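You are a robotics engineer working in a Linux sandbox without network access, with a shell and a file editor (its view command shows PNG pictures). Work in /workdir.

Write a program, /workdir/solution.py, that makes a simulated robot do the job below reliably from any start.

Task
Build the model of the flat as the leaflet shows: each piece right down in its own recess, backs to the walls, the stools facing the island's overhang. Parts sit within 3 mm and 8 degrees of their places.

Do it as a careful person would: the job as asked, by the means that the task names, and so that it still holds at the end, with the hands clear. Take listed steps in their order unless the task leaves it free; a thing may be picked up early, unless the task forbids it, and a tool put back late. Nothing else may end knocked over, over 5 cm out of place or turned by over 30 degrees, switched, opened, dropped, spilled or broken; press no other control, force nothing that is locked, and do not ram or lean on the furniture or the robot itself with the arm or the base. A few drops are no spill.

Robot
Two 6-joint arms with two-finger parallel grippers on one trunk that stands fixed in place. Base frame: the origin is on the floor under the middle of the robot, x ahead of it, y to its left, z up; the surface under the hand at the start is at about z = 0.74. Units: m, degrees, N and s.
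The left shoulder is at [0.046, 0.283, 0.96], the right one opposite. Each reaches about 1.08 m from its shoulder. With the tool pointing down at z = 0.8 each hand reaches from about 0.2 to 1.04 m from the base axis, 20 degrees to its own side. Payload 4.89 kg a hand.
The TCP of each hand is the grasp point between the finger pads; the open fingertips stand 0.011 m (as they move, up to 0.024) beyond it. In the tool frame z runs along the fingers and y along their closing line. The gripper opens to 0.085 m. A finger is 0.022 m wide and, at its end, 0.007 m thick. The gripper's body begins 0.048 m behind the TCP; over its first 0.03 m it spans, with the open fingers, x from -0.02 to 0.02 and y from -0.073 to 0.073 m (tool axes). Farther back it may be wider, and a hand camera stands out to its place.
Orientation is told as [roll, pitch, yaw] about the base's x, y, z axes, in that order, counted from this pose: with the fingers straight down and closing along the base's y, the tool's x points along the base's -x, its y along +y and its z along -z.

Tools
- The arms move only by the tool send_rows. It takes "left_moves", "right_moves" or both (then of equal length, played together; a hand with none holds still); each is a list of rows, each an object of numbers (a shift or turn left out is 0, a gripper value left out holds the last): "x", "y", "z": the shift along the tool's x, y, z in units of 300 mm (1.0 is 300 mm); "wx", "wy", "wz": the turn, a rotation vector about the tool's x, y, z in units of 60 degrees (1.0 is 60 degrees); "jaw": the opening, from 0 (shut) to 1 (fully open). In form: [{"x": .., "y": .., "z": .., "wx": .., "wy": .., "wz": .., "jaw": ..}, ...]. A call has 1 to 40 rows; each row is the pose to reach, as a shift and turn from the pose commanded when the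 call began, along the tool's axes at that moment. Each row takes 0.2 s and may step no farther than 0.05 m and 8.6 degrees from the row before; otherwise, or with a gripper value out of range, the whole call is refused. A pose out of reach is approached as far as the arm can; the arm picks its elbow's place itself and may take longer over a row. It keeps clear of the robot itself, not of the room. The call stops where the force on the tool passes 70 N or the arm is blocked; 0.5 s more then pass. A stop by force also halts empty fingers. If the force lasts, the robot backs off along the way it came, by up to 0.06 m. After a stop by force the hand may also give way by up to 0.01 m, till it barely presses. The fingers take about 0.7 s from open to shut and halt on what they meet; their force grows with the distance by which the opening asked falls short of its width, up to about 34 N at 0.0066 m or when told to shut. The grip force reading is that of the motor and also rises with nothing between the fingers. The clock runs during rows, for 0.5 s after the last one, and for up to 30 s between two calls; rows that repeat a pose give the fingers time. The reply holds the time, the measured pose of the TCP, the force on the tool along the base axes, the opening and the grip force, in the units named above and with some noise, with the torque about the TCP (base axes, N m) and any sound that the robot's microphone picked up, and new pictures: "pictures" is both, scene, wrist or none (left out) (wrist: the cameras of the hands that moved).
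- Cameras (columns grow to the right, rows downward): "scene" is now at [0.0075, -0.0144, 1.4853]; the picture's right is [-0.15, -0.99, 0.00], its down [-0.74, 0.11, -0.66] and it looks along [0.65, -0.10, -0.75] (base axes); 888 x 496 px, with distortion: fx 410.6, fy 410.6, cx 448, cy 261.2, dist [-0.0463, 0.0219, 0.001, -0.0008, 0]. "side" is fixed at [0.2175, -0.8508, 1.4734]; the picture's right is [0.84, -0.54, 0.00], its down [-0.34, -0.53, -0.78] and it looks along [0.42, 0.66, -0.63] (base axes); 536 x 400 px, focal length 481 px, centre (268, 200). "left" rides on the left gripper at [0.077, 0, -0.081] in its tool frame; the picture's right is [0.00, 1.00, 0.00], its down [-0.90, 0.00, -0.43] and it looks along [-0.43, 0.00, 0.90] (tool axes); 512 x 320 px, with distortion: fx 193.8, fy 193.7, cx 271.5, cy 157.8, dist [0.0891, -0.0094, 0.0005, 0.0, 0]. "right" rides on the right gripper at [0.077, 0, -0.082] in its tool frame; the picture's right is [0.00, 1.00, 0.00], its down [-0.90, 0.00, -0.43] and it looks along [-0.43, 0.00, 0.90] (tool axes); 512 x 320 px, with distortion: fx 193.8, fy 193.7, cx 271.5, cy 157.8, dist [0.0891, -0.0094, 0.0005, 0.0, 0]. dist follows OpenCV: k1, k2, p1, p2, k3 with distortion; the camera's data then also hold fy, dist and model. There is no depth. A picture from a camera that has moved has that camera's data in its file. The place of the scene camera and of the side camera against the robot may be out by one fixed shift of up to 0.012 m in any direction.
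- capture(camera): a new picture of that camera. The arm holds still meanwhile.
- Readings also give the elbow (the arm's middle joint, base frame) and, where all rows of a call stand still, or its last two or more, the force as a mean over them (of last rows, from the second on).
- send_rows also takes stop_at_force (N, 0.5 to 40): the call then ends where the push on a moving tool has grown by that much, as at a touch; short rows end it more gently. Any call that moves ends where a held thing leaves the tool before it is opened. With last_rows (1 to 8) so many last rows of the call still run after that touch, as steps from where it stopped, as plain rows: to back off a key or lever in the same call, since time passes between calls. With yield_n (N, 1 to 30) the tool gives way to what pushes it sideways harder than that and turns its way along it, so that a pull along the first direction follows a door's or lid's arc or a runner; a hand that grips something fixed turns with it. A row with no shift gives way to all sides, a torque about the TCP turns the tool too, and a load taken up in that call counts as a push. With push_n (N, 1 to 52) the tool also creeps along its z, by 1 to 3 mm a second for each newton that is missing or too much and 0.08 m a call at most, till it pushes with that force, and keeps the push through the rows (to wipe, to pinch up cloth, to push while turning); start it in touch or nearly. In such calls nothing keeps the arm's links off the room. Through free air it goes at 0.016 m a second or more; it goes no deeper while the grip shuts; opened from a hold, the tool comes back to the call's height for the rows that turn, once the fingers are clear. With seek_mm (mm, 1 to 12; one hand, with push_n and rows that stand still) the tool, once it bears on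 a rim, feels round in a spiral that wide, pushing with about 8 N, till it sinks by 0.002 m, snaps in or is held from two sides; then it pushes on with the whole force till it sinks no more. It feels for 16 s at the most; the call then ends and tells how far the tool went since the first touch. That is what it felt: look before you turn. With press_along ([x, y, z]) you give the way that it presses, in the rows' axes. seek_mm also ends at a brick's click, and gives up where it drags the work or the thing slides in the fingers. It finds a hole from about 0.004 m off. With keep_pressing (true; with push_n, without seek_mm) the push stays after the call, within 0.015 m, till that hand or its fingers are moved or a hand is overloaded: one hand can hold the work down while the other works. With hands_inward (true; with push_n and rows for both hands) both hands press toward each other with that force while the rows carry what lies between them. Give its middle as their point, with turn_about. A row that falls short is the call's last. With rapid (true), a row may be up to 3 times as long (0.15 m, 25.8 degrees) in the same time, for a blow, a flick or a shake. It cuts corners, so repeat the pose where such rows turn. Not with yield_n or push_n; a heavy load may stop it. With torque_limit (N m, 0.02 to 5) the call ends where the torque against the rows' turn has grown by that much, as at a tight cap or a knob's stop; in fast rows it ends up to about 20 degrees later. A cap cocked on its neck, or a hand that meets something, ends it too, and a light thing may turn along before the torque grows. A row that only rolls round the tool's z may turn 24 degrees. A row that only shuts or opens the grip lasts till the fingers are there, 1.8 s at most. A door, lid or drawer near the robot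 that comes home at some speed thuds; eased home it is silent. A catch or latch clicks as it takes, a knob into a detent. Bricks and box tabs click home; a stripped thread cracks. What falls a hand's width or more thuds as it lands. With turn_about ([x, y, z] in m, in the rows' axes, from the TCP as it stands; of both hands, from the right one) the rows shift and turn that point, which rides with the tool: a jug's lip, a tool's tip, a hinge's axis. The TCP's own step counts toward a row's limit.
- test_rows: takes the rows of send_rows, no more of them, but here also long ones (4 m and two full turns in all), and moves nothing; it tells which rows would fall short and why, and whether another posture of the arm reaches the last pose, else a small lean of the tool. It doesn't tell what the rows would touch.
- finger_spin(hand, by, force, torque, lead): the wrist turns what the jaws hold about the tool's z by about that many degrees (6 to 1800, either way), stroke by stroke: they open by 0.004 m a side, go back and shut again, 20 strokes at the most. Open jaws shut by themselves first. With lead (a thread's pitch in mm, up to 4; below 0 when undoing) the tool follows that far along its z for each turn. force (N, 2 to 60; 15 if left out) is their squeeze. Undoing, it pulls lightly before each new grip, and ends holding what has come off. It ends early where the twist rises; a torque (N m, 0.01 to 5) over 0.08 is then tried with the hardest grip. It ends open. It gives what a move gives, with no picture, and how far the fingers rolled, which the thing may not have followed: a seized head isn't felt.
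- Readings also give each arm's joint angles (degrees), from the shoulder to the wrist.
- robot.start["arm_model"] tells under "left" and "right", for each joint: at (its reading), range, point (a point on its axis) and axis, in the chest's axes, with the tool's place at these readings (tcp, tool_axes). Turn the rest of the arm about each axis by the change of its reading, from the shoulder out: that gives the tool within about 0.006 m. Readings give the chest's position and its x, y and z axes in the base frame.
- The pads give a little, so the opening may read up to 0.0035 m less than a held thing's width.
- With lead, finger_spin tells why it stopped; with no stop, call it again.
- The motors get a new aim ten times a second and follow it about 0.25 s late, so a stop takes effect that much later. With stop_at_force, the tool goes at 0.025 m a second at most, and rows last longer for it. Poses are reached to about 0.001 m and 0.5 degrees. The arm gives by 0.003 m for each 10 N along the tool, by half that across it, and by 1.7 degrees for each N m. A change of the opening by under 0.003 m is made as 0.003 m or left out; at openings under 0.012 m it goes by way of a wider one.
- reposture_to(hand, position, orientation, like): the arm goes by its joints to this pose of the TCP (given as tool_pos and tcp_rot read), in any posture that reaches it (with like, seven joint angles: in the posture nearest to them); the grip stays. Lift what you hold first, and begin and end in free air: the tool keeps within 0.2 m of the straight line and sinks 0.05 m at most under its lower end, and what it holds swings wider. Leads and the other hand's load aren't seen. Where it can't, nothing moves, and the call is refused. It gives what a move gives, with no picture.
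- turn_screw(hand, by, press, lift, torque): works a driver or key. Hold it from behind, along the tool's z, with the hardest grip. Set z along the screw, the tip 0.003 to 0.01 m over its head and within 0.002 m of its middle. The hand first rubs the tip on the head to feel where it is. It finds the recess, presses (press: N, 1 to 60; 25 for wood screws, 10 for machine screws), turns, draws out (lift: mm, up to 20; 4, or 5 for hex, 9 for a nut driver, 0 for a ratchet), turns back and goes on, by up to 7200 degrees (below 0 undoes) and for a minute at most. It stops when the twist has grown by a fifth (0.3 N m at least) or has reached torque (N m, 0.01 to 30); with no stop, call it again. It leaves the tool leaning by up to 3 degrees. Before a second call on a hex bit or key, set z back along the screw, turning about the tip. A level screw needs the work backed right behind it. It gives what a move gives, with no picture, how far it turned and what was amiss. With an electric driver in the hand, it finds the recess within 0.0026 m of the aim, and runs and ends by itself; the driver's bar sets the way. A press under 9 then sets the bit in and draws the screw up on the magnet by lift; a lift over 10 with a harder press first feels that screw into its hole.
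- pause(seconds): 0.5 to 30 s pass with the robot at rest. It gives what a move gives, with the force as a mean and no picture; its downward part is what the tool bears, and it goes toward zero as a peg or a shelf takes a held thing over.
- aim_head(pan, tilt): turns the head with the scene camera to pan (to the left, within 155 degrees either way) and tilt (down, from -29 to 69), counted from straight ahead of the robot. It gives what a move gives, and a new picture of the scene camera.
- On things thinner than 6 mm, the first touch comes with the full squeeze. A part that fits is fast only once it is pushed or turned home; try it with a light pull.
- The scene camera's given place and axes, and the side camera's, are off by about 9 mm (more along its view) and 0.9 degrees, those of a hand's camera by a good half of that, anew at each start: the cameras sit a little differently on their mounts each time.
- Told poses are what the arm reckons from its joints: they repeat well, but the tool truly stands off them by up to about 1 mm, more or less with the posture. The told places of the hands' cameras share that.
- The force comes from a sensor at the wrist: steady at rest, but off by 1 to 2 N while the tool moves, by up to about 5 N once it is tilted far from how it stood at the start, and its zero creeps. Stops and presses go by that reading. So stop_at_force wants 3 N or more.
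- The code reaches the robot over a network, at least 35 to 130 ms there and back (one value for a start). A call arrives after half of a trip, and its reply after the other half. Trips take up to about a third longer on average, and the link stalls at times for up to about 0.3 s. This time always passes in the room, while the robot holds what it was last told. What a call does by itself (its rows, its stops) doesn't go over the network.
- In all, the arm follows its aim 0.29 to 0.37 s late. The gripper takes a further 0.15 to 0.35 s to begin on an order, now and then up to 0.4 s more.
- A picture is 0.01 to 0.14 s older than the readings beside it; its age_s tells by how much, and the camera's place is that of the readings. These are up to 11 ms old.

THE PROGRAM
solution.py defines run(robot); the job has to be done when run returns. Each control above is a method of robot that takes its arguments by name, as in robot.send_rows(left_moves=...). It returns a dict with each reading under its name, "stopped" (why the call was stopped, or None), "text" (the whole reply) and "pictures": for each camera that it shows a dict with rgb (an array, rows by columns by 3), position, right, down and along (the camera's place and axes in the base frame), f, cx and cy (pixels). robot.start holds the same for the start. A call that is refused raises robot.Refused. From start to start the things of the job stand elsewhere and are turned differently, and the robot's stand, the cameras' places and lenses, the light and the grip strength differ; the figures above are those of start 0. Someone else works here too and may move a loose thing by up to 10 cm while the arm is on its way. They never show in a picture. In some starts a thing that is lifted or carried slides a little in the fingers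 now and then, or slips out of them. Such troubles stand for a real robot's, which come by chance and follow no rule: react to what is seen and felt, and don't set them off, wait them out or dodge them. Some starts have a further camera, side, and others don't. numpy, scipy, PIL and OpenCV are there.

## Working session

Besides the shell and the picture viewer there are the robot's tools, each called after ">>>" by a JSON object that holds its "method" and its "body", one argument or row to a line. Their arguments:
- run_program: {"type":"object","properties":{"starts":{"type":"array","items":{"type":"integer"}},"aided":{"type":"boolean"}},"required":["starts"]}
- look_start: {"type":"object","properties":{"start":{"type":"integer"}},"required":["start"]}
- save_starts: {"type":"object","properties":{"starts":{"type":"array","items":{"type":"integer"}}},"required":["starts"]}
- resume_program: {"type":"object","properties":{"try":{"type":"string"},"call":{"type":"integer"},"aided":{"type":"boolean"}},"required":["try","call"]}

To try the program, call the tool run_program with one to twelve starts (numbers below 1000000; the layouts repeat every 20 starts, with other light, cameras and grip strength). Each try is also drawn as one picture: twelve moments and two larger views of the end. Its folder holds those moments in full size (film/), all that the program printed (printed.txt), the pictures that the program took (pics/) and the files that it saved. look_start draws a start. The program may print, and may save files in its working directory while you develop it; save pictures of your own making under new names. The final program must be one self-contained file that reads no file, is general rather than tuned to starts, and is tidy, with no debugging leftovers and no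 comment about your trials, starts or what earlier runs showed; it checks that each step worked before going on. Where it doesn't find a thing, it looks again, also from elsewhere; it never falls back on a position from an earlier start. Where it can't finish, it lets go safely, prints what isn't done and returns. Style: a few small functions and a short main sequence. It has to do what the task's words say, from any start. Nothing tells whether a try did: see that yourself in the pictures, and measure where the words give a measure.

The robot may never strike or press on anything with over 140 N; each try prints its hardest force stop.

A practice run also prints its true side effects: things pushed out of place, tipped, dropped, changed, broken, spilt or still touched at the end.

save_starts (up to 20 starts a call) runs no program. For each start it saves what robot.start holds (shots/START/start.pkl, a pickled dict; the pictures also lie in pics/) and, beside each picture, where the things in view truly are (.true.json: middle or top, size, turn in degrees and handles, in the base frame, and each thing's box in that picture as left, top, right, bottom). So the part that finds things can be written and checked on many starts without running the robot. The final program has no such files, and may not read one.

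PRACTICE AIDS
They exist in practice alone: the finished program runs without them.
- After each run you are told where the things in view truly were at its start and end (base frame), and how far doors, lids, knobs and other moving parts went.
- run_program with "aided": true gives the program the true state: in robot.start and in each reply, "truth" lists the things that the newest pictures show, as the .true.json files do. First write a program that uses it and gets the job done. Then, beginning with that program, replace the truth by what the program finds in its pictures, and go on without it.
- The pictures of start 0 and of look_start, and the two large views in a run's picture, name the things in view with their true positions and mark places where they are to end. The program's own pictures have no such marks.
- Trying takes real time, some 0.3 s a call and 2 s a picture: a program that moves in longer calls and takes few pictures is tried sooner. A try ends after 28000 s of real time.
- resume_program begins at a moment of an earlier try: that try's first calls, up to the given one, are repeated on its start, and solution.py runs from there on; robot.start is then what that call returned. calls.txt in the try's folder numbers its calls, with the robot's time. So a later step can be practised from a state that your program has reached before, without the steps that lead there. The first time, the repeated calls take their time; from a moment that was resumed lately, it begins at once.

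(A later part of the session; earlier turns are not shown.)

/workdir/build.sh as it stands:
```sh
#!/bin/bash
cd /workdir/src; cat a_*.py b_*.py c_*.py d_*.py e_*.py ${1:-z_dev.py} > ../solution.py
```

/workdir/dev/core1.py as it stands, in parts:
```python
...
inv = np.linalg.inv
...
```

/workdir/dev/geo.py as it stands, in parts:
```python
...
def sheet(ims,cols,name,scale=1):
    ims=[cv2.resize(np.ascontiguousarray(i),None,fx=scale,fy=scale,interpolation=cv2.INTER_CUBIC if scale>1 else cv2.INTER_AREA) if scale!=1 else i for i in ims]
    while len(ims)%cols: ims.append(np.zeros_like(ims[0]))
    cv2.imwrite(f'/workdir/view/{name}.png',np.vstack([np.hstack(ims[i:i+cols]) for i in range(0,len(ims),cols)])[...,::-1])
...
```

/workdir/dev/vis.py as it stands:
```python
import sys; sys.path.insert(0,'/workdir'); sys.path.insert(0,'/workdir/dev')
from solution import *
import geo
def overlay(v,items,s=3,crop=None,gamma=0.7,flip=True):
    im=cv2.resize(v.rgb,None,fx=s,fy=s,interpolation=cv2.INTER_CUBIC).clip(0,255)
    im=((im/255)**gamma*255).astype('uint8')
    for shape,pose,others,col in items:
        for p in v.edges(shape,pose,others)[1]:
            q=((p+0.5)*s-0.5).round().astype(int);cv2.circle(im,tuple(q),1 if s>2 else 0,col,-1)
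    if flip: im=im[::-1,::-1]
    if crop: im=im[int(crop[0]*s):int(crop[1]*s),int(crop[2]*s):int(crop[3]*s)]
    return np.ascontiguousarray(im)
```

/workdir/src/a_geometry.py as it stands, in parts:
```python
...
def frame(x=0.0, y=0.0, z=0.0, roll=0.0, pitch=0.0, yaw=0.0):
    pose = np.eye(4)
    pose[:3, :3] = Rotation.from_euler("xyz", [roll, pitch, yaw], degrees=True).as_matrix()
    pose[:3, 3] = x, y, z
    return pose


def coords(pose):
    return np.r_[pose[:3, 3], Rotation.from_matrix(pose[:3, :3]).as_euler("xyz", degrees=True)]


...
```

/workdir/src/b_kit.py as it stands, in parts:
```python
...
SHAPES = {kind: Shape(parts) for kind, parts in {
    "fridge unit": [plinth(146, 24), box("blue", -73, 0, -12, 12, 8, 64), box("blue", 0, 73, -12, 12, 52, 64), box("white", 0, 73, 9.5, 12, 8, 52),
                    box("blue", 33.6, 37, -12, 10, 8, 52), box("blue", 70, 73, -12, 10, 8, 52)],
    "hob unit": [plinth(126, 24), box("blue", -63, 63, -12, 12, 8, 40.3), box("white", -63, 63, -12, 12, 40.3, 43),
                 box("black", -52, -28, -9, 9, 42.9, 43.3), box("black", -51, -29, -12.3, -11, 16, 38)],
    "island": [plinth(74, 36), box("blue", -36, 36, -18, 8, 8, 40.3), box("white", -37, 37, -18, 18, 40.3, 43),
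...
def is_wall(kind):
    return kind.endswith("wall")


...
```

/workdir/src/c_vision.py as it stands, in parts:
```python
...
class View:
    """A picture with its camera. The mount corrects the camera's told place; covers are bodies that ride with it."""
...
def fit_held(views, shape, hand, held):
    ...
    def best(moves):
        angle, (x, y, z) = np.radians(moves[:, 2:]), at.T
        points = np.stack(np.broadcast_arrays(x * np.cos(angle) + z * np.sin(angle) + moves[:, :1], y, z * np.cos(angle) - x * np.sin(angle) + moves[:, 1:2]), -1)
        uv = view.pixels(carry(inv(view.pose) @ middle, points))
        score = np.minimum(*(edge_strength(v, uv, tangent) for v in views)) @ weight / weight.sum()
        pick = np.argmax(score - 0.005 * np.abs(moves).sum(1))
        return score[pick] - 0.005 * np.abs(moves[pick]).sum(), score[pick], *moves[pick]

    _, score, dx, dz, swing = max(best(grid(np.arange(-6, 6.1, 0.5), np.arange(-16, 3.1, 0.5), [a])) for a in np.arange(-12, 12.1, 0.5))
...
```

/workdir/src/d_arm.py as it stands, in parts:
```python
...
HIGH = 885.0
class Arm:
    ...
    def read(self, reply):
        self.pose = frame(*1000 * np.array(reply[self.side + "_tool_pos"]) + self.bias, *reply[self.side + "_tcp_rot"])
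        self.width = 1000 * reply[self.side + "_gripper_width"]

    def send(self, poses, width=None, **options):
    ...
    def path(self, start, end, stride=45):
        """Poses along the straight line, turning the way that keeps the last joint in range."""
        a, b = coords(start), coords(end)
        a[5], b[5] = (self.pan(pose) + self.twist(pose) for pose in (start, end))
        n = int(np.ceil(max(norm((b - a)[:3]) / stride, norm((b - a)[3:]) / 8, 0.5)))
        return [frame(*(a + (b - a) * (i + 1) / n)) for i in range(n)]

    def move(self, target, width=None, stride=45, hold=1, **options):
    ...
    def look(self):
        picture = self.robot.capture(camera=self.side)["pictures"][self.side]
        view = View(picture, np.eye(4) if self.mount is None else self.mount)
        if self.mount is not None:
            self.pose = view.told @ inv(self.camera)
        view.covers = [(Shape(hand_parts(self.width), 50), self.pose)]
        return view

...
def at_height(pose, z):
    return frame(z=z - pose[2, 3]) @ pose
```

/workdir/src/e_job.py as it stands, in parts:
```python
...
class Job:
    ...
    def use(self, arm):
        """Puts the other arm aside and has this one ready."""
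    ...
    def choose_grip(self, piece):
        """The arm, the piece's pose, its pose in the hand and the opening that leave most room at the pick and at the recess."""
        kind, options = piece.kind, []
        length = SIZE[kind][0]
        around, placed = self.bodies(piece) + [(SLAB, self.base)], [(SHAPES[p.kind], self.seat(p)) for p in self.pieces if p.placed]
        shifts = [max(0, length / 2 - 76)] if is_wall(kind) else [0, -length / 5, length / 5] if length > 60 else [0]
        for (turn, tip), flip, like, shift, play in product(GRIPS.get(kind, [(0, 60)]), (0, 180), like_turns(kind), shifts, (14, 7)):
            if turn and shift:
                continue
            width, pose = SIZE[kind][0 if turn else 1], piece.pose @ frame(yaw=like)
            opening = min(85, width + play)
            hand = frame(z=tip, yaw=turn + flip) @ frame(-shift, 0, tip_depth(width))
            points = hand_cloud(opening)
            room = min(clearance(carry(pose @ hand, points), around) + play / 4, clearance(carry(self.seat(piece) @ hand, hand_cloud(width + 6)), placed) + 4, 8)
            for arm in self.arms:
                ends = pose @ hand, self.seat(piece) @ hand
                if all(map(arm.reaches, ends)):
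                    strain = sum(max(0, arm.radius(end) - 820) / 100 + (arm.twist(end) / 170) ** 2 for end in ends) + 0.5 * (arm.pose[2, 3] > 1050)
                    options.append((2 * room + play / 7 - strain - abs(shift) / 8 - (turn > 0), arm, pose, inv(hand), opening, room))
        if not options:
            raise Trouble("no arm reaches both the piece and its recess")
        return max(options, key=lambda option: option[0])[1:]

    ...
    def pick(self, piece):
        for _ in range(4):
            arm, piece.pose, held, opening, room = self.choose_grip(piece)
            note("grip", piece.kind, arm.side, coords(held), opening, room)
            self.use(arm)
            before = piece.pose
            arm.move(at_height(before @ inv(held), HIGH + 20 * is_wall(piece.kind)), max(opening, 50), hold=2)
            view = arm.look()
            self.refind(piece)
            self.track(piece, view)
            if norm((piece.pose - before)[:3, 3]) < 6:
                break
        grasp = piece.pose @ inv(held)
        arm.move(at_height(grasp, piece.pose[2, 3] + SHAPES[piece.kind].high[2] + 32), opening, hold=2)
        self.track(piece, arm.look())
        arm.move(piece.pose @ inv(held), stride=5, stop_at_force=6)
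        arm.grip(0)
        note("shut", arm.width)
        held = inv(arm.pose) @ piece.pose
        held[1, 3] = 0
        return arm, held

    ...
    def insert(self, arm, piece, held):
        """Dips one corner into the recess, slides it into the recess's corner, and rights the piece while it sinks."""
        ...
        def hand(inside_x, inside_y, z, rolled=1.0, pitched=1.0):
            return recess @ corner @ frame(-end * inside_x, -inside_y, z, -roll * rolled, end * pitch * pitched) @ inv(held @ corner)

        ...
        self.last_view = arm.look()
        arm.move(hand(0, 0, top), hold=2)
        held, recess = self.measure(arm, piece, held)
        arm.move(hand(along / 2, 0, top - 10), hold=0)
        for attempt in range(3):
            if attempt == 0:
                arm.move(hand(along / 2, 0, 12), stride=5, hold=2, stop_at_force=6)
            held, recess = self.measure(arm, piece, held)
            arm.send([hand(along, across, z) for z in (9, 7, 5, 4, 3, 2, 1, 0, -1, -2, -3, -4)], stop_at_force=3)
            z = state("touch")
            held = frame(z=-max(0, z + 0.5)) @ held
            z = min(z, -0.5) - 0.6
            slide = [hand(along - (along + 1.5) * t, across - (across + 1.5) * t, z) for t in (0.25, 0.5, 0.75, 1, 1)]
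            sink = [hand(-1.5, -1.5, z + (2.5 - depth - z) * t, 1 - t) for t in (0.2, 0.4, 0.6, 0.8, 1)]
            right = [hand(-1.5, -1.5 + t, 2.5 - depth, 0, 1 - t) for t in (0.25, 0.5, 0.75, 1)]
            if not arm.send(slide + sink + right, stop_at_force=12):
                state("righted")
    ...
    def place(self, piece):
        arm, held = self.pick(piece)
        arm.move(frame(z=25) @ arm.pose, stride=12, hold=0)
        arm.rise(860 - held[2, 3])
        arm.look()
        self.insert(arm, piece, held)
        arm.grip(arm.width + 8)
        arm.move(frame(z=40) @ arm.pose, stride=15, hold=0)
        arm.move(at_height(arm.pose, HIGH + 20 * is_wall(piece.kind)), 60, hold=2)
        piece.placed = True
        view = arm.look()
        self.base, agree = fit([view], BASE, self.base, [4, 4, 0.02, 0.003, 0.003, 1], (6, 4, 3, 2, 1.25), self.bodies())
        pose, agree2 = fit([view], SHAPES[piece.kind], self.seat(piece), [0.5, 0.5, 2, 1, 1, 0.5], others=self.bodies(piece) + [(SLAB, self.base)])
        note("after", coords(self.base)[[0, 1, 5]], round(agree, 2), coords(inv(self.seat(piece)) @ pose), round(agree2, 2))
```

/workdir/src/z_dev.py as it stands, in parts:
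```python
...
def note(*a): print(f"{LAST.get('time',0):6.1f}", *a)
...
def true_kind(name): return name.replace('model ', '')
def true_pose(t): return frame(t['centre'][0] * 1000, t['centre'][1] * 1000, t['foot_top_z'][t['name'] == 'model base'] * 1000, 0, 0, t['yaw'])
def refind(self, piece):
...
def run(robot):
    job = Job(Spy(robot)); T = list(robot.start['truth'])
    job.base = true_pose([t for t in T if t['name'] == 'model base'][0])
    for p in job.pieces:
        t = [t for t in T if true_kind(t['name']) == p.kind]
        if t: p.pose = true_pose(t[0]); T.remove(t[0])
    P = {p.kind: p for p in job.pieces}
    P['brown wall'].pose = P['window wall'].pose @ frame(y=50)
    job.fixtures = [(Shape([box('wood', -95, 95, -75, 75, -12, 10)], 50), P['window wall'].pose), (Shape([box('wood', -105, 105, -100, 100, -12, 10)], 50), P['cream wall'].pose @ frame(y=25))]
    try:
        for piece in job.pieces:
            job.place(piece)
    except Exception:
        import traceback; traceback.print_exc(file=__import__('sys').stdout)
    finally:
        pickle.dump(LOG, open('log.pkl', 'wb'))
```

View /workdir/view/a.png

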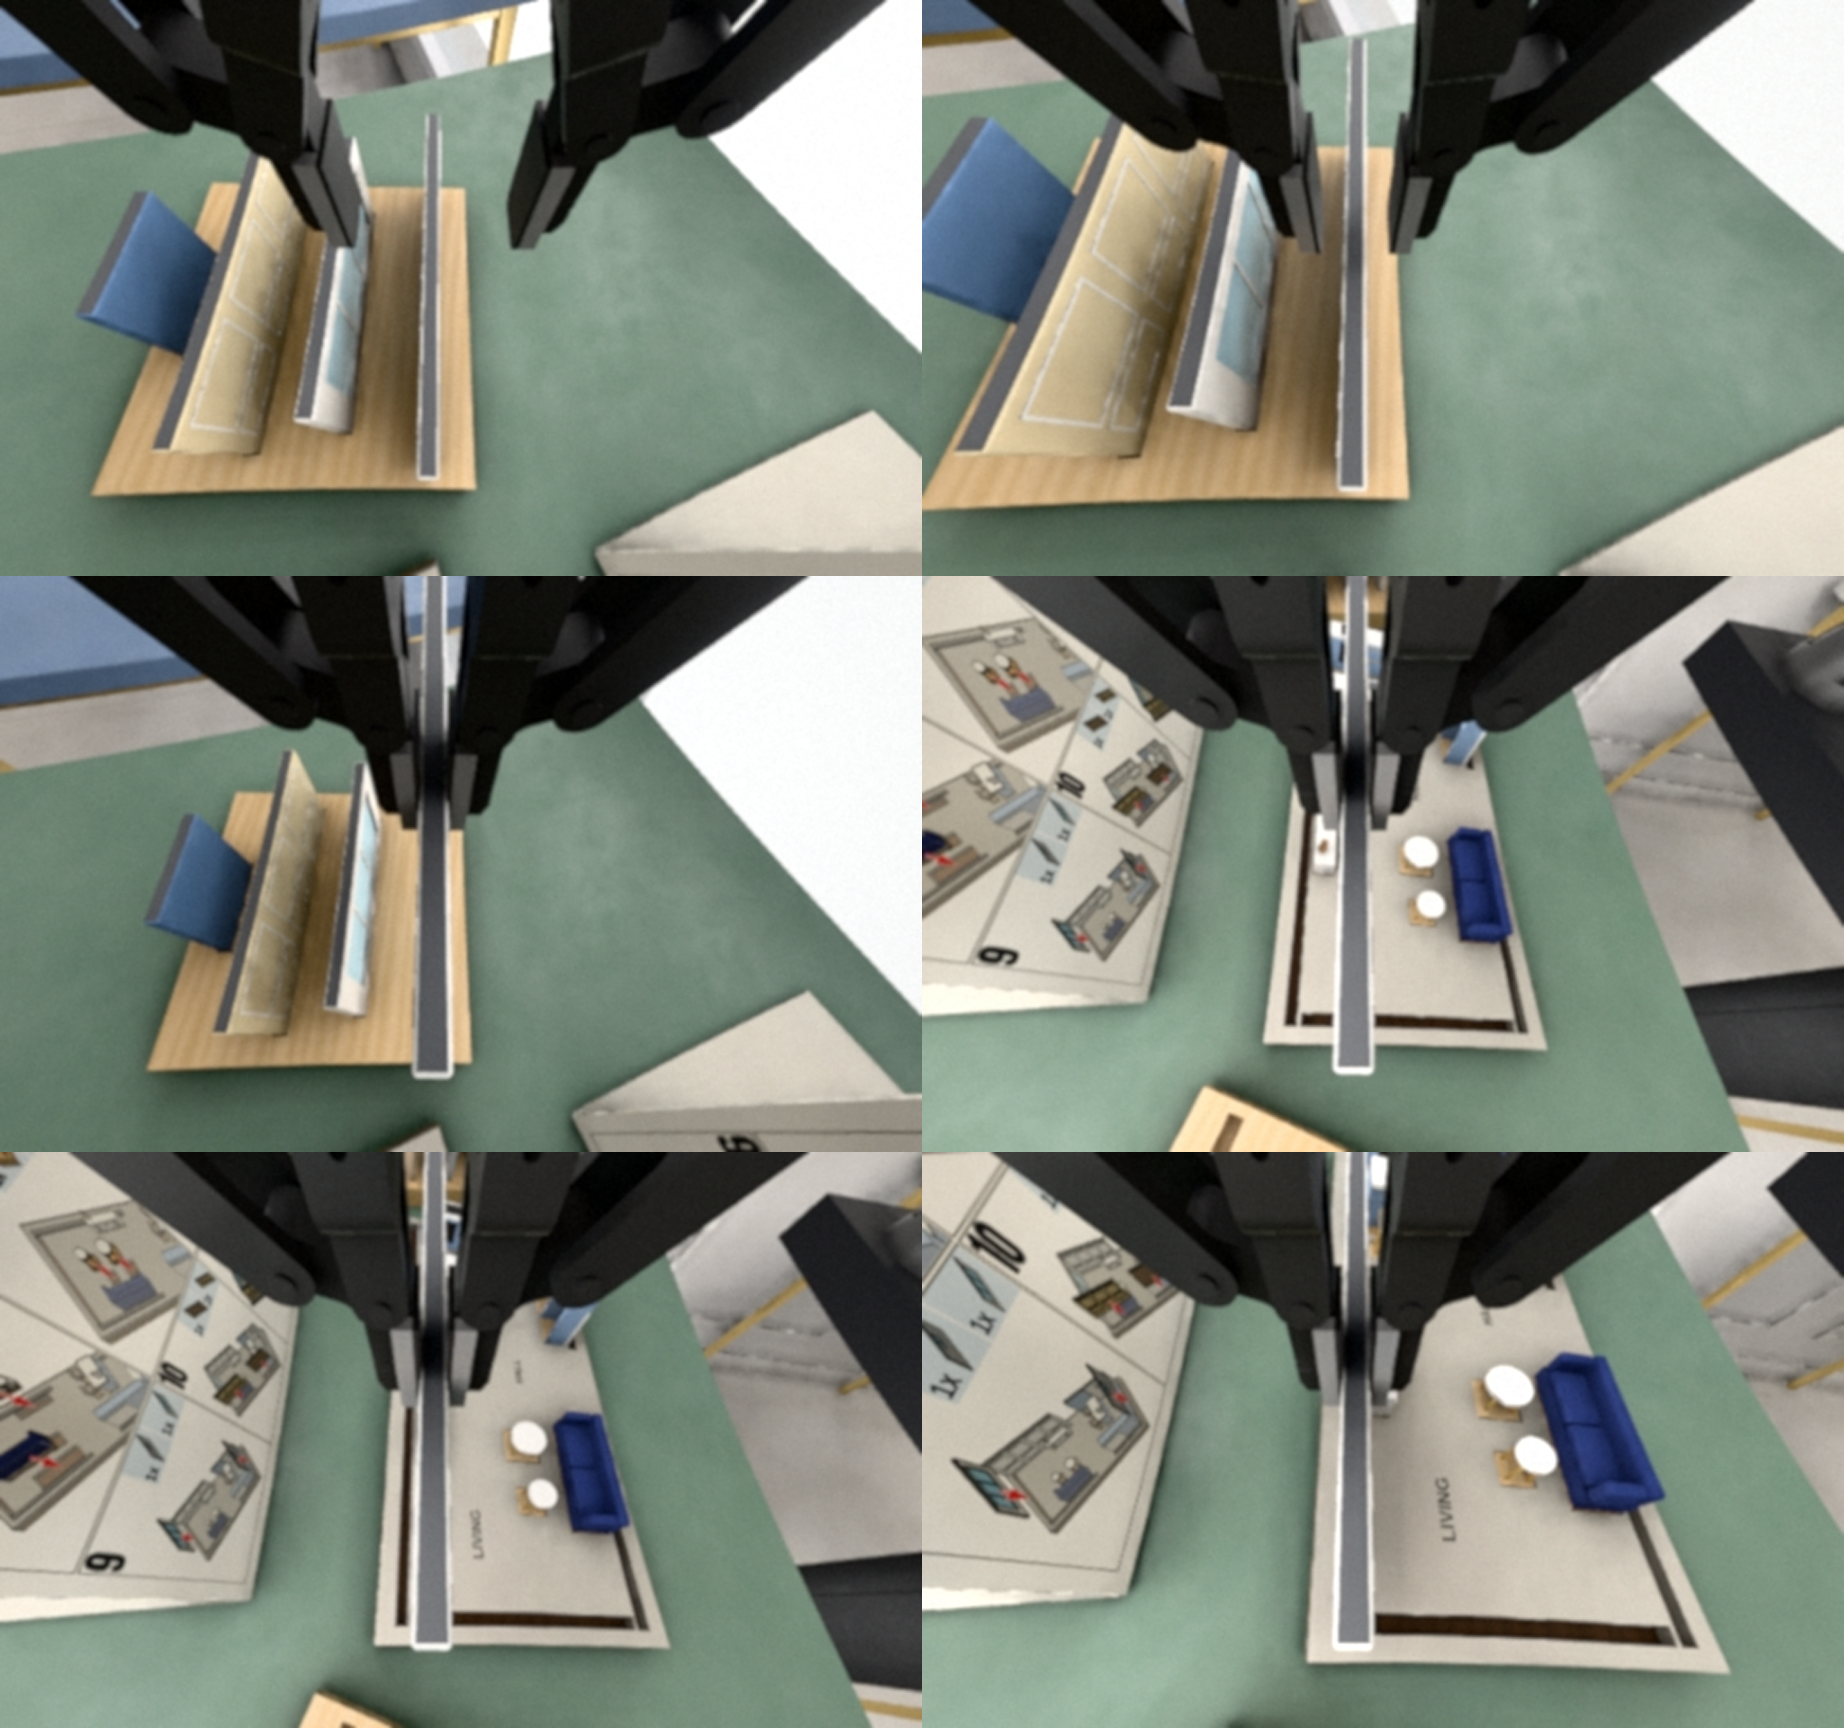

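```bash
cd /workdir; python - <<'E'
import re
p='src/e_job.py'; s=open(p).read()
s=s.replace("shifts = [max(0, length / 2 - 76)]","shifts = [max(0, length / 2 - 48)]")
s=s.replace("""            arm.send([hand(along, across, z) for z in (9, 7, 5, 4, 3, 2, 1, 0, -1, -2, -3, -4)], stop_at_force=3)""",
"""            arm.send(arm.path(arm.pose, hand(along, across, 9)) + [hand(along, across, z) for z in (7, 5, 4, 3, 2, 1, 0, -1, -2, -3, -4)], stop_at_force=3)""")
s=s.replace("""        note("shut", arm.width)
""","""        note("shut", arm.width)
        arm.look()
""")
s=s.replace("arm.move(at_height(arm.pose, HIGH + 20 * is_wall(piece.kind)), 60, hold=2)\n        piece.placed = True","arm.move(at_height(arm.pose, HIGH + 20 * is_wall(piece.kind)), 60, hold=2)\n        if is_wall(piece.kind):\n            arm.move(self.base @ piece.recess @ frame(y=-50) @ inv(self.base @ piece.recess) @ arm.pose, 85, hold=2)\n        piece.placed = True")
open(p,'w').write(s)
p='src/c_vision.py'; s=open(p).read()
s=s.replace("""        pick = np.argmax(score - 0.005 * np.abs(moves).sum(1))
        return score[pick] - 0.005 * np.abs(moves[pick]).sum(), score[pick], *moves[pick]
""","""        merit = score - np.abs(moves) @ [0.02, 0.005, 0.005]
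        pick = np.argmax(merit)
        return merit[pick], score[pick], *moves[pick]
""")
open(p,'w').write(s)
p='src/z_dev.py'; s=open(p).read()
s=s.replace("""        for piece in job.pieces:
            job.place(piece)""","""        for arm in job.arms: job.use(arm)
        for piece in job.pieces[9:]:
            job.place(piece)""")
open(p,'w').write(s)
E
./build.sh
```

```text
(no output)
```

>>> {"method": "run_program", "body": {
  "starts": [0,5],
  "aided": true
}}

```text
start 0: the program ran to its end; ended at 132 s after 77 calls; force stops 0; side effects: fm tiled wall is still touched; picture: runs/013_start0/film.png
truly, at the start (base frame, m): model base middle [0.665, -0.151, 0.751], turned -87.0 degrees; model hob unit middle [0.433, -0.194, 0.761], turned -102.0 degrees; model fridge unit middle [0.503, -0.416, 0.772], turned 103.0 degrees; model island middle [0.502, -0.19, 0.768], turned -89.0 degrees; model stool middle [0.494, -0.108, 0.762], turned 66.0 degrees; model stool middle [0.435, 0.032, 0.762], turned 142.0 degrees; model tv unit middle [0.467, 0.14, 0.761], turned -79.0 degrees; model sofa middle [0.533, 0.196, 0.758], turned 79.0 degrees; large model table middle [0.437, -0.053, 0.752], turned 134.0 degrees; small model table middle [0.518, -0.034, 0.754], turned -132.0 degrees; model balcony wall middle [0.749, 0.221, 0.792], turned -108.0 degrees; model window wall middle [0.752, -0.534, 0.792], turned -67.0 degrees; panelled model wall middle [0.797, 0.205, 0.792], turned -108.0 degrees; blue model wall middle [0.654, 0.252, 0.792], turned -108.0 degrees; marble model wall middle [0.706, -0.553, 0.792], turned -67.0 degrees; cream model wall middle [0.702, 0.236, 0.792], turned -108.0 degrees
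truly, at the end (base frame, m): model base middle [0.665, -0.151, 0.751], turned -87.0 degrees; model hob unit middle [0.433, -0.194, 0.761], turned -102.0 degrees; model fridge unit middle [0.503, -0.416, 0.772], turned 103.0 degrees; model island middle [0.502, -0.19, 0.768], turned -89.0 degrees; model stool middle [0.494, -0.108, 0.762], turned 66.0 degrees; model stool middle [0.435, 0.032, 0.762], turned 142.0 degrees; model tv unit middle [0.467, 0.14, 0.761], turned -79.0 degrees; model sofa middle [0.533, 0.196, 0.758], turned 79.0 degrees; large model table middle [0.437, -0.053, 0.752], turned 134.0 degrees; small model table middle [0.518, -0.034, 0.754], turned -132.0 degrees; model balcony wall middle [0.749, 0.221, 0.792], turned -108.0 degrees; model window wall middle [0.752, -0.534, 0.792], turned -67.0 degrees; panelled model wall middle [0.746, -0.038, 0.798], turned 93.0 degrees; blue model wall middle [0.654, 0.252, 0.792], turned -108.0 degrees; marble model wall middle [0.766, -0.305, 0.816], turned -87.0 degrees; cream model wall middle [0.702, 0.236, 0.792], turned -108.0 degrees
0.12 -0.12 -0.11]
  67.1     down [ -0.29  -0.26 -13.9   -0.12  -0.12  -0.11]
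        pic 15
  73.5 after [ 664.85 -152.62  -87.24] 0.79 [ 0.38 -0.23  2.86 -0.47  0.    0.28] 0.63
  73.5 grip marble wall right [  0.     0.   -84.74   0.     0.     0.  ] 22.0 8
        pic 16
  81.8 track marble wall [ 705.93 -554.08  752.01    0.04    0.    -67.44] 0.9100714321595793
        pic 17
  83.2 track marble wall [ 705.74 -553.18  752.02    0.04    0.    -67.67] 0.7824178449908047
  87.1 shut 8.200000000000001
        pic 18
        pic 19
        pic 20
        pic 21
  93.5 held [  0.84   0.42 -85.23   0.16  -0.15  -0.13] 0.71 base [ 664.57 -150.52  -87.32] 0.97 [-0.04  0.07  0.08 -0.01 -0.02  0.  ] 0.98
        pic 22
  99.0 held [  0.17   0.37 -84.65   0.1    0.43  -0.12] 0.72 base [ 664.99 -150.58  -87.35] 0.98 [ 0.04 -0.09 -0.05  0.02  0.01 -0.01] 0.98
 102.4     touch [  1.45   0.76  -3.38 -11.31  -2.42  -0.43]
 106.0     righted [-0.28 -0.16 -7.46  0.28 -0.39 -0.15]
 107.7       stop stopped in row 6 (right hand): the force on the tool changed by as much as was asked; the  [-1.2, -2.9, 0.8] [-0.17, 0.06, 0.04]
 107.7     down [-0.59  0.02 -7.51 -0.42  0.11  0.24]
        pic 23
 109.9 held [  0.72   0.35 -85.09   0.09   0.02  -0.11] 0.69 base [ 664.91 -150.49  -87.34] 0.98 [ 0.04 -0.11 -0.04  0.03  0.01 -0.01] 0.98
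 113.4     touch [  2.93   0.69  -4.09 -10.93  -2.81   0.44]
 117.0     righted [-0.15 -0.53 -7.66 -0.34 -0.39 -0.16]
 118.8       stop stopped in row 6 (right hand): the force on the tool changed by as much as was asked; the  [-0.7, -3.0, 0.9] [-0.06, 0.01, 0.01]
 118.8     down [-0.07 -0.74 -7.89  0.16  0.01 -0.16]
        pic 24
 121.0 held [  0.81   0.24 -85.01  -0.     0.1   -0.11] 0.66 base [ 665.1  -150.57  -87.36] 0.98 [ 0.04 -0.13 -0.02  0.04  0.   -0.01] 0.97
 124.4     touch [  2.33   0.87  -4.49 -11.24  -2.72   0.15]
 128.0     righted [-0.31 -0.55 -7.48  0.16 -0.3  -0.23]
 129.7       stop stopped in row 6 (right hand): the force on the tool changed by as much as was asked; the  [-0.4, -2.7, 0.2] [-0.16, 0.06, 0.0]
 129.7     down [-0.32 -0.31 -7.59 -0.04 -0.3   0.07]
Traceback (most recent call last):
  File "solution.py", line 640, in run
    job.place(piece)
    ~~~~~~~~~^^^^^^^
  File "solution.py", line 588, in place
    self.insert(arm, piece, held)
    ~~~~~~~~~~~^^^^^^^^^^^^^^^^^^
  File "solution.py", line 581, in insert
    raise Trouble("it does not go into its recess")
<run_path>.Trouble: it does not go into its recess

start 5: the program ran to its end; ended at 28 s after 15 calls; force stops 0; side effects: none; picture: runs/013_start5/film.png
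truly, at the start (base frame, m): model base middle [0.624, -0.309, 0.751], turned -88.0 degrees; model hob unit middle [0.431, -0.435, 0.761], turned -37.0 degrees; model fridge unit middle [0.425, -0.644, 0.772], turned -54.0 degrees; model island middle [0.397, -0.315, 0.768], turned 119.0 degrees; model stool middle [0.475, -0.213, 0.762], turned 65.0 degrees; model stool middle [0.43, -0.137, 0.762], turned -11.0 degrees; model tv unit middle [0.452, 0.156, 0.761], turned 90.0 degrees; model sofa middle [0.463, 0.022, 0.758], turned 131.0 degrees; large model table middle [0.379, -0.028, 0.752], turned -60.0 degrees; small model table middle [0.466, -0.263, 0.754], turned 99.0 degrees; model balcony wall middle [0.686, 0.07, 0.792], turned -106.0 degrees; model window wall middle [0.581, -0.688, 0.792], turned -92.0 degrees; panelled model wall middle [0.734, 0.056, 0.792], turned -106.0 degrees; blue model wall middle [0.59, 0.097, 0.792], turned -106.0 degrees; marble model wall middle [0.531, -0.686, 0.792], turned -92.0 degrees; cream model wall middle [0.638, 0.083, 0.792], turned -106.0 degrees
truly, at the end (base frame, m): model base middle [0.624, -0.309, 0.751], turned -88.0 degrees; model hob unit middle [0.431, -0.435, 0.761], turned -37.0 degrees; model fridge unit middle [0.425, -0.644, 0.772], turned -54.0 degrees; model island middle [0.397, -0.315, 0.768], turned 119.0 degrees; model stool middle [0.475, -0.213, 0.762], turned 65.0 degrees; model stool middle [0.43, -0.137, 0.762], turned -11.0 degrees; model tv unit middle [0.452, 0.156, 0.761], turned 90.0 degrees; model sofa middle [0.463, 0.022, 0.758], turned 131.0 degrees; large model table middle [0.379, -0.028, 0.752], turned -60.0 degrees; small model table middle [0.466, -0.263, 0.754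], turned 99.0 degrees; model balcony wall middle [0.686, 0.07, 0.792], turned -106.0 degrees; model window wall middle [0.581, -0.688, 0.792], turned -92.0 degrees; panelled model wall middle [0.734, 0.056, 0.792], turned -106.0 degrees; blue model wall middle [0.59, 0.097, 0.792], turned -106.0 degrees; marble model wall middle [0.531, -0.686, 0.792], turned -92.0 degrees; cream model wall middle [0.638, 0.083, 0.792], turned -106.0 degrees
        pic 0
        pic 1
        pic 2
        pic 3
  15.8 mount right [-5.54 -2.23 -8.75 -0.2  -0.05 -0.43] [ 623.94 -309.79  761.63   -0.      0.    -87.62] 0.9232061725265729 [-76.91   0.1   80.99 154.55  -0.06  90.03] [ 0.39 -1.19  0.38]
        pic 4
Traceback (most recent call last):
  File "solution.py", line 638, in run
    for arm in job.arms: job.use(arm)
                         ~~~~~~~^^^^^
  File "solution.py", line 475, in use
    self.calibrate(arm)
    ~~~~~~~~~~~~~~^^^^^
  File "solution.py", line 459, in calibrate
    arm.move(aimed_at(self.base[:3, 3] + [-15, 0, 0], yaw, pitch, distance), 85, hold=2)
    ~~~~~~~~^^^^^^^^^^^^^^^^^^^^^^^^^^^^^^^^^^^^^^^^^^^^^^^^^^^^^^^^^^^^^^^^^^^^^^^^^^^^
  File "solution.py", line 396, in move
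    raise Trouble(f"the {self.side} arm fell short")
<run_path>.Trouble: the left arm fell short
```

```bash
cd /workdir; head -42 runs/013_start0/printed.txt; ls -la --time-style=full-iso runs/013_start0 runs/013_start5; cat > /tmp/v.py <<'E'
import sys; sys.path.insert(0,'/workdir/dev')
from vis import *
import pickle
L=pickle.load(open('runs/013_start0/log.pkl','rb'))
geo.sheet([L[i]['pic']['rgb'][::-1,::-1] for i in (10,11,12,13,14,15,21,22)],2,'a',1.8)
E
python /tmp/v.py
```

```text
        pic 0
        pic 1
        pic 2
        pic 3
  15.2 mount right [ 0.51 -1.68 -9.34  0.28  0.44  0.26] [ 664.52 -150.5   762.59    0.      0.    -87.35] 0.9790254353421526 [-76.94   0.09  81.23 154.48   0.02  89.99] [-1.21  0.54  0.08]
        pic 4
        pic 5
        pic 6
        pic 7
  35.1 mount left [-0.01  4.12  7.01  0.16  0.14 -0.52] [ 664.46 -152.66  762.55    0.      0.    -87.19] 0.8371164481258461 [-77.    -0.07  81.27 154.51  -0.01  90.01] [-0.01 -0.97  0.87]
  35.1 grip panelled wall left [ 51.     0.   -84.74   0.     0.     0.  ] 22.0 8
        pic 8
  38.2 track panelled wall [796.03 204.95 751.99  -0.24  -0.    71.86] 0.6269698979521336
        pic 9
  39.8 track panelled wall [797.1  204.6  751.99  -0.57  -0.    71.67] 0.5221287169326078
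  43.4 shut 8.200000000000001
        pic 10
        pic 11
        pic 12
        pic 13
  52.6 held [  41.5    -0.02 -102.21   -0.18    7.13    0.05] 0.87 base [ 664.63 -152.54  -87.25] 0.88 [-0.01  0.17  0.14 -0.05  0.01 -0.02] 0.88
        pic 14
  58.1 held [  38.     -0.02 -104.53   -0.17    9.17   -0.02] 0.49 base [ 664.74 -153.05  -87.31] 0.85 [-0.02  0.26  0.09 -0.05 -0.01 -0.01] 0.86
  61.6     touch [  2.08   1.62  -3.72 -11.12  -1.9    0.32]
  65.2     righted [-1.08 -0.39 -7.1  -0.12 -0.12 -0.11]
  67.1     down [ -0.29  -0.26 -13.9   -0.12  -0.12  -0.11]
        pic 15
  73.5 after [ 664.85 -152.62  -87.24] 0.79 [ 0.38 -0.23  2.86 -0.47  0.    0.28] 0.63
  73.5 grip marble wall right [  0.     0.   -84.74   0.     0.     0.  ] 22.0 8
        pic 16
  81.8 track marble wall [ 705.93 -554.08  752.01    0.04    0.    -67.44] 0.9100714321595793
        pic 17
  83.2 track marble wall [ 705.74 -553.18  752.02    0.04    0.    -67.67] 0.7824178449908047
  87.1 shut 8.200000000000001
        pic 18
        pic 19
        pic 20
        pic 21
  93.5 held [  0.84   0.42 -85.23   0.16  -0.15  -0.13] 0.71 base [ 664.57 -150.52  -87.32] 0.97 [-0.04  0.07  0.08 -0.01 -0.02  0.  ] 0.98
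        pic 22
  99.0 held [  0.17   0.37 -84.65   0.1    0.43  -0.12] 0.72 base [ 664.99 -150.58  -87.35] 0.98 [ 0.04 -0.09 -0.05  0.02  0.01 -0.01] 0.98
 102.4     touch [  1.45   0.76  -3.38 -11.31  -2.42  -0.43]
runs/013_start0:
total 13504
drwxr-xr-x  4 agent agent     4096 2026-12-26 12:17:23.829714795 +0000 .
drwxr-xr-x 15 agent agent     4096 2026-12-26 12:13:49.365705750 +0000 ..
-rw-r--r--  1 agent agent     1490 1970-01-01 00:00:00.000000000 +0000 calls.txt
drwxr-xr-x  2 agent agent     4096 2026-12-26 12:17:23.817714795 +0000 film
-rw-r--r--  1 agent agent  1382583 1970-01-01 00:00:00.000000000 +0000 film.png
-rw-r--r--  1 agent agent 12379369 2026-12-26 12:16:59.089713752 +0000 log.pkl
drwxr-xr-x  2 agent agent     4096 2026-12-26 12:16:44.335773306 +0000 pics
-rw-r--r--  1 agent agent     3778 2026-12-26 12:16:59.081940864 +0000 printed.txt
-rw-r--r--  1 agent agent    32973 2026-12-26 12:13:49.371323422 +0000 solution.py

runs/013_start5:
total 3492
drwxr-xr-x  4 agent agent    4096 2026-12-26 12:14:32.805707582 +0000 .
drwxr-xr-x 15 agent agent    4096 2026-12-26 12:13:49.365705750 +0000 ..
-rw-r--r--  1 agent agent     276 1970-01-01 00:00:00.000000000 +0000 calls.txt
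drwxr-xr-x  2 agent agent    4096 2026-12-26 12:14:32.801707582 +0000 film
-rw-r--r--  1 agent agent 1033021 1970-01-01 00:00:00.000000000 +0000 film.png
-rw-r--r--  1 agent agent 2476144 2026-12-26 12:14:24.524642766 +0000 log.pkl
drwxr-xr-x  2 agent agent    4096 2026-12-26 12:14:22.892728269 +0000 pics
-rw-r--r--  1 agent agent     857 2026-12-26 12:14:24.521707233 +0000 printed.txt
-rw-r--r--  1 agent agent   32973 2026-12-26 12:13:49.012545106 +0000 solution.py
```

View /workdir/view/a.png

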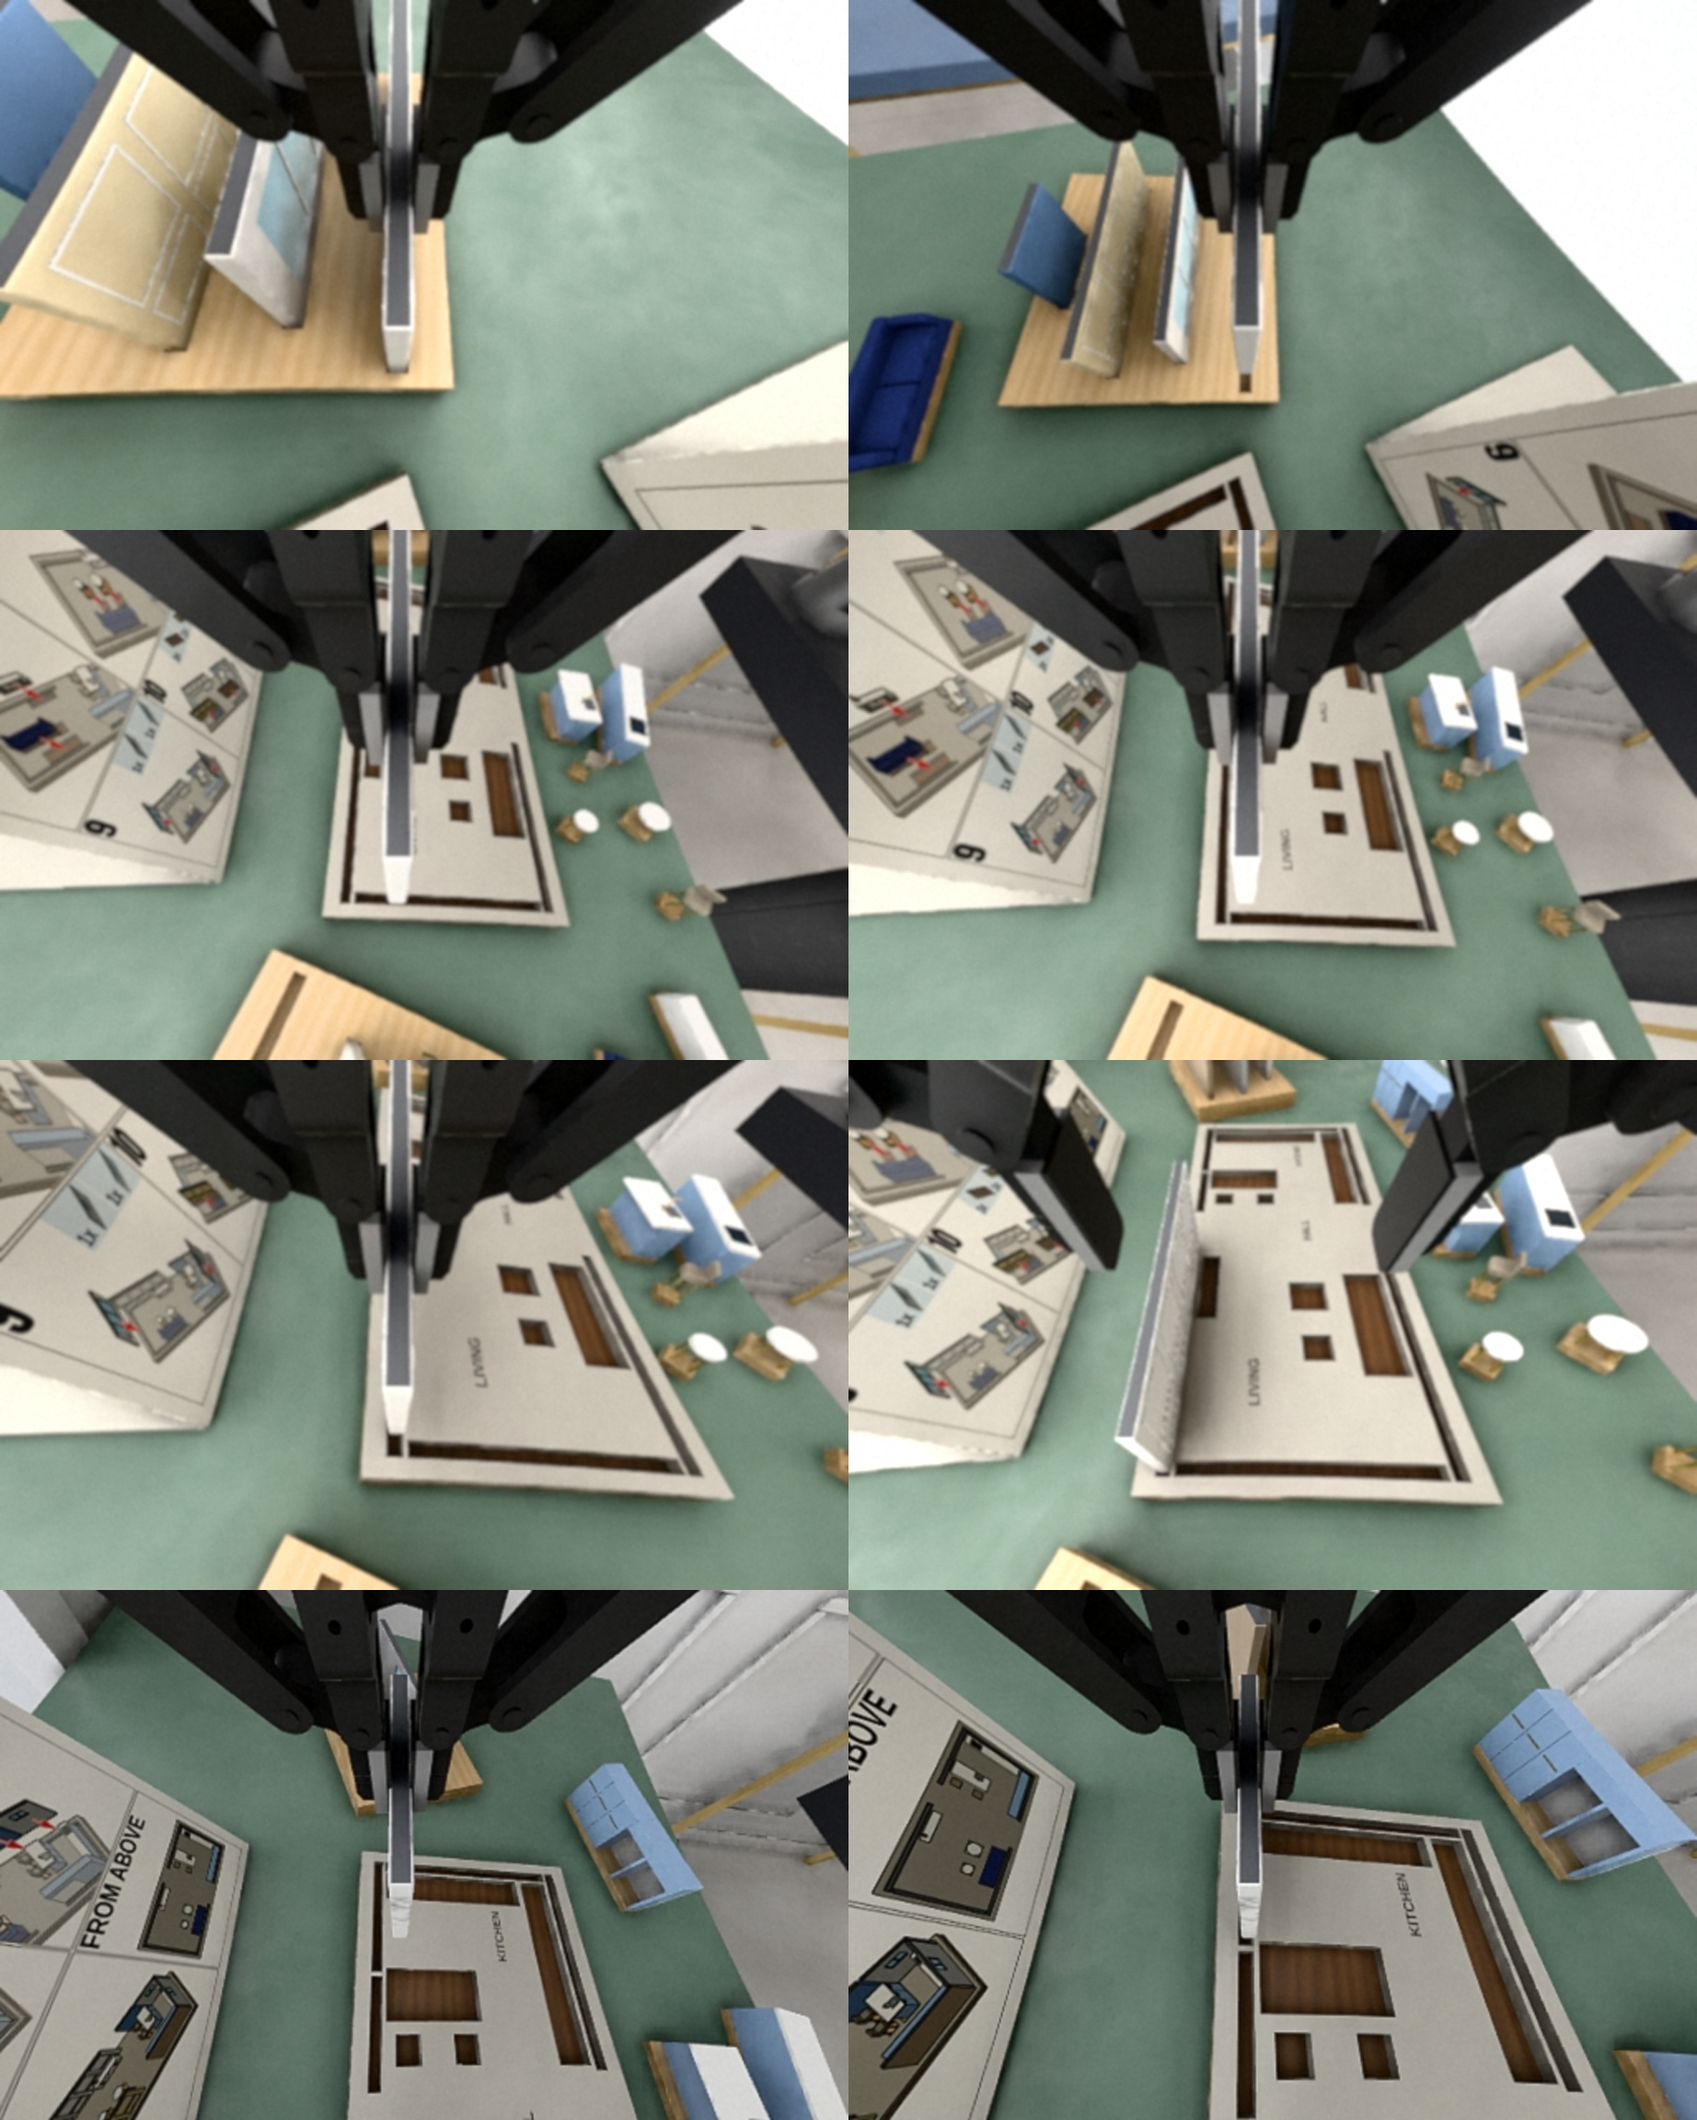

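```bash
cd /workdir; cat > /tmp/v.py <<'E'
import sys; sys.path.insert(0,'/workdir/dev')
from vis import *
import pickle
L=pickle.load(open('runs/013_start0/log.pkl','rb'))
M={'left':frame(-0.01,4.12,7.01,0.16,0.14,-0.52),'right':frame(0.51,-1.68,-9.34,0.28,0.44,0.26)}
C={'left':frame(-77.,-0.07,81.27,154.51,-0.01,90.01),'right':frame(-76.94,0.09,81.23,154.48,0.02,89.99)}
ims=[]
for i in (10,11,12,13,14,18,19,21,22,23):
    e=L[i]; v=View(e['pic'],M[e['cam']]); hand=v.told@inv(C[e['cam']])
    k='panelled wall' if i<16 else 'marble wall'
    t=[t for t in e['truth'] if t['name'].replace('model ','')==k]
    if t: t=t[0]; print(i,t['centre'],t['foot_top_z'],t['yaw'],t.get('tilt'),(inv(hand)@np.r_[np.array(t['centre'])*1000,1])[:3], coords(hand))
    held=frame(51 if i<16 else 0,0,-84.74)
    im=overlay(v,[(SHAPES[k],hand@held,[],(255,0,0))],6,(0,260,212,268))
    ims.append(im)
geo.sheet(ims,5,'a',0.8)
print(t)
E
python /tmp/v.py
```

```text
10 [0.796, 0.205, 0.792] [0.752, 0.832] -108.0 0 [ 50.73   0.71 -45.05] [780.37 156.69 837.01  -0.39  -0.06  71.62]
11 [0.796, 0.205, 0.9] [0.86, 0.94] -108.0 0 [ 50.87   0.46 -44.78] [780.12 156.69 944.8   -0.36   0.02  71.6 ]
12 [0.732, -0.018, 0.911] [0.868, 0.955] 93.0 11 [ 47.02   0.78 -44.96] [736.93  30.91 953.62 -10.62  -2.05 -86.97]
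13 [0.753, -0.033, 0.901] [0.858, 0.945] 93.0 11 [ 47.6    1.23 -44.75] [757.95  16.52 943.34 -10.81  -2.18 -87.42]
14 [0.757, -0.034, 0.835] [0.78, 0.889] 94.0 14 [ 46.98   0.44 -44.47] [761.47  19.62 870.92 -10.72  -8.97 -86.38]
18 [0.706, -0.553, 0.792] [0.752, 0.832] -67.0 0 [  0.31   0.86 -45.31] [ 705.31 -553.11  837.32   -0.22    0.19  -67.55]
19 [0.706, -0.553, 0.9] [0.86, 0.94] -68.0 0 [  0.4    0.71 -44.89] [ 705.42 -552.98  944.89   -0.23    0.21  -67.53]
21 [0.767, -0.309, 0.9] [0.858, 0.942] -87.0 12 [  0.2    1.11 -45.04] [ 774.77 -306.65  944.31  -11.47   -2.34  -87.5 ]
22 [0.767, -0.307, 0.817] [0.775, 0.859] -87.0 11 [  0.25   0.59 -44.97] [ 774.85 -304.46  861.21  -10.96   -2.44  -87.03]
23 [0.765, -0.305, 0.816] [0.774, 0.858] -87.0 11 [  0.72   0.52 -45.08] [ 772.86 -302.12  860.31  -10.87   -2.31  -87.32]
{'name': 'marble model wall', 'centre': [0.765, -0.305, 0.816], 'size': [0.096, 0.008, 0.08], 'yaw': -87.0, 'tilt': 11, 'foot_top_z': [0.774, 0.858]}
```

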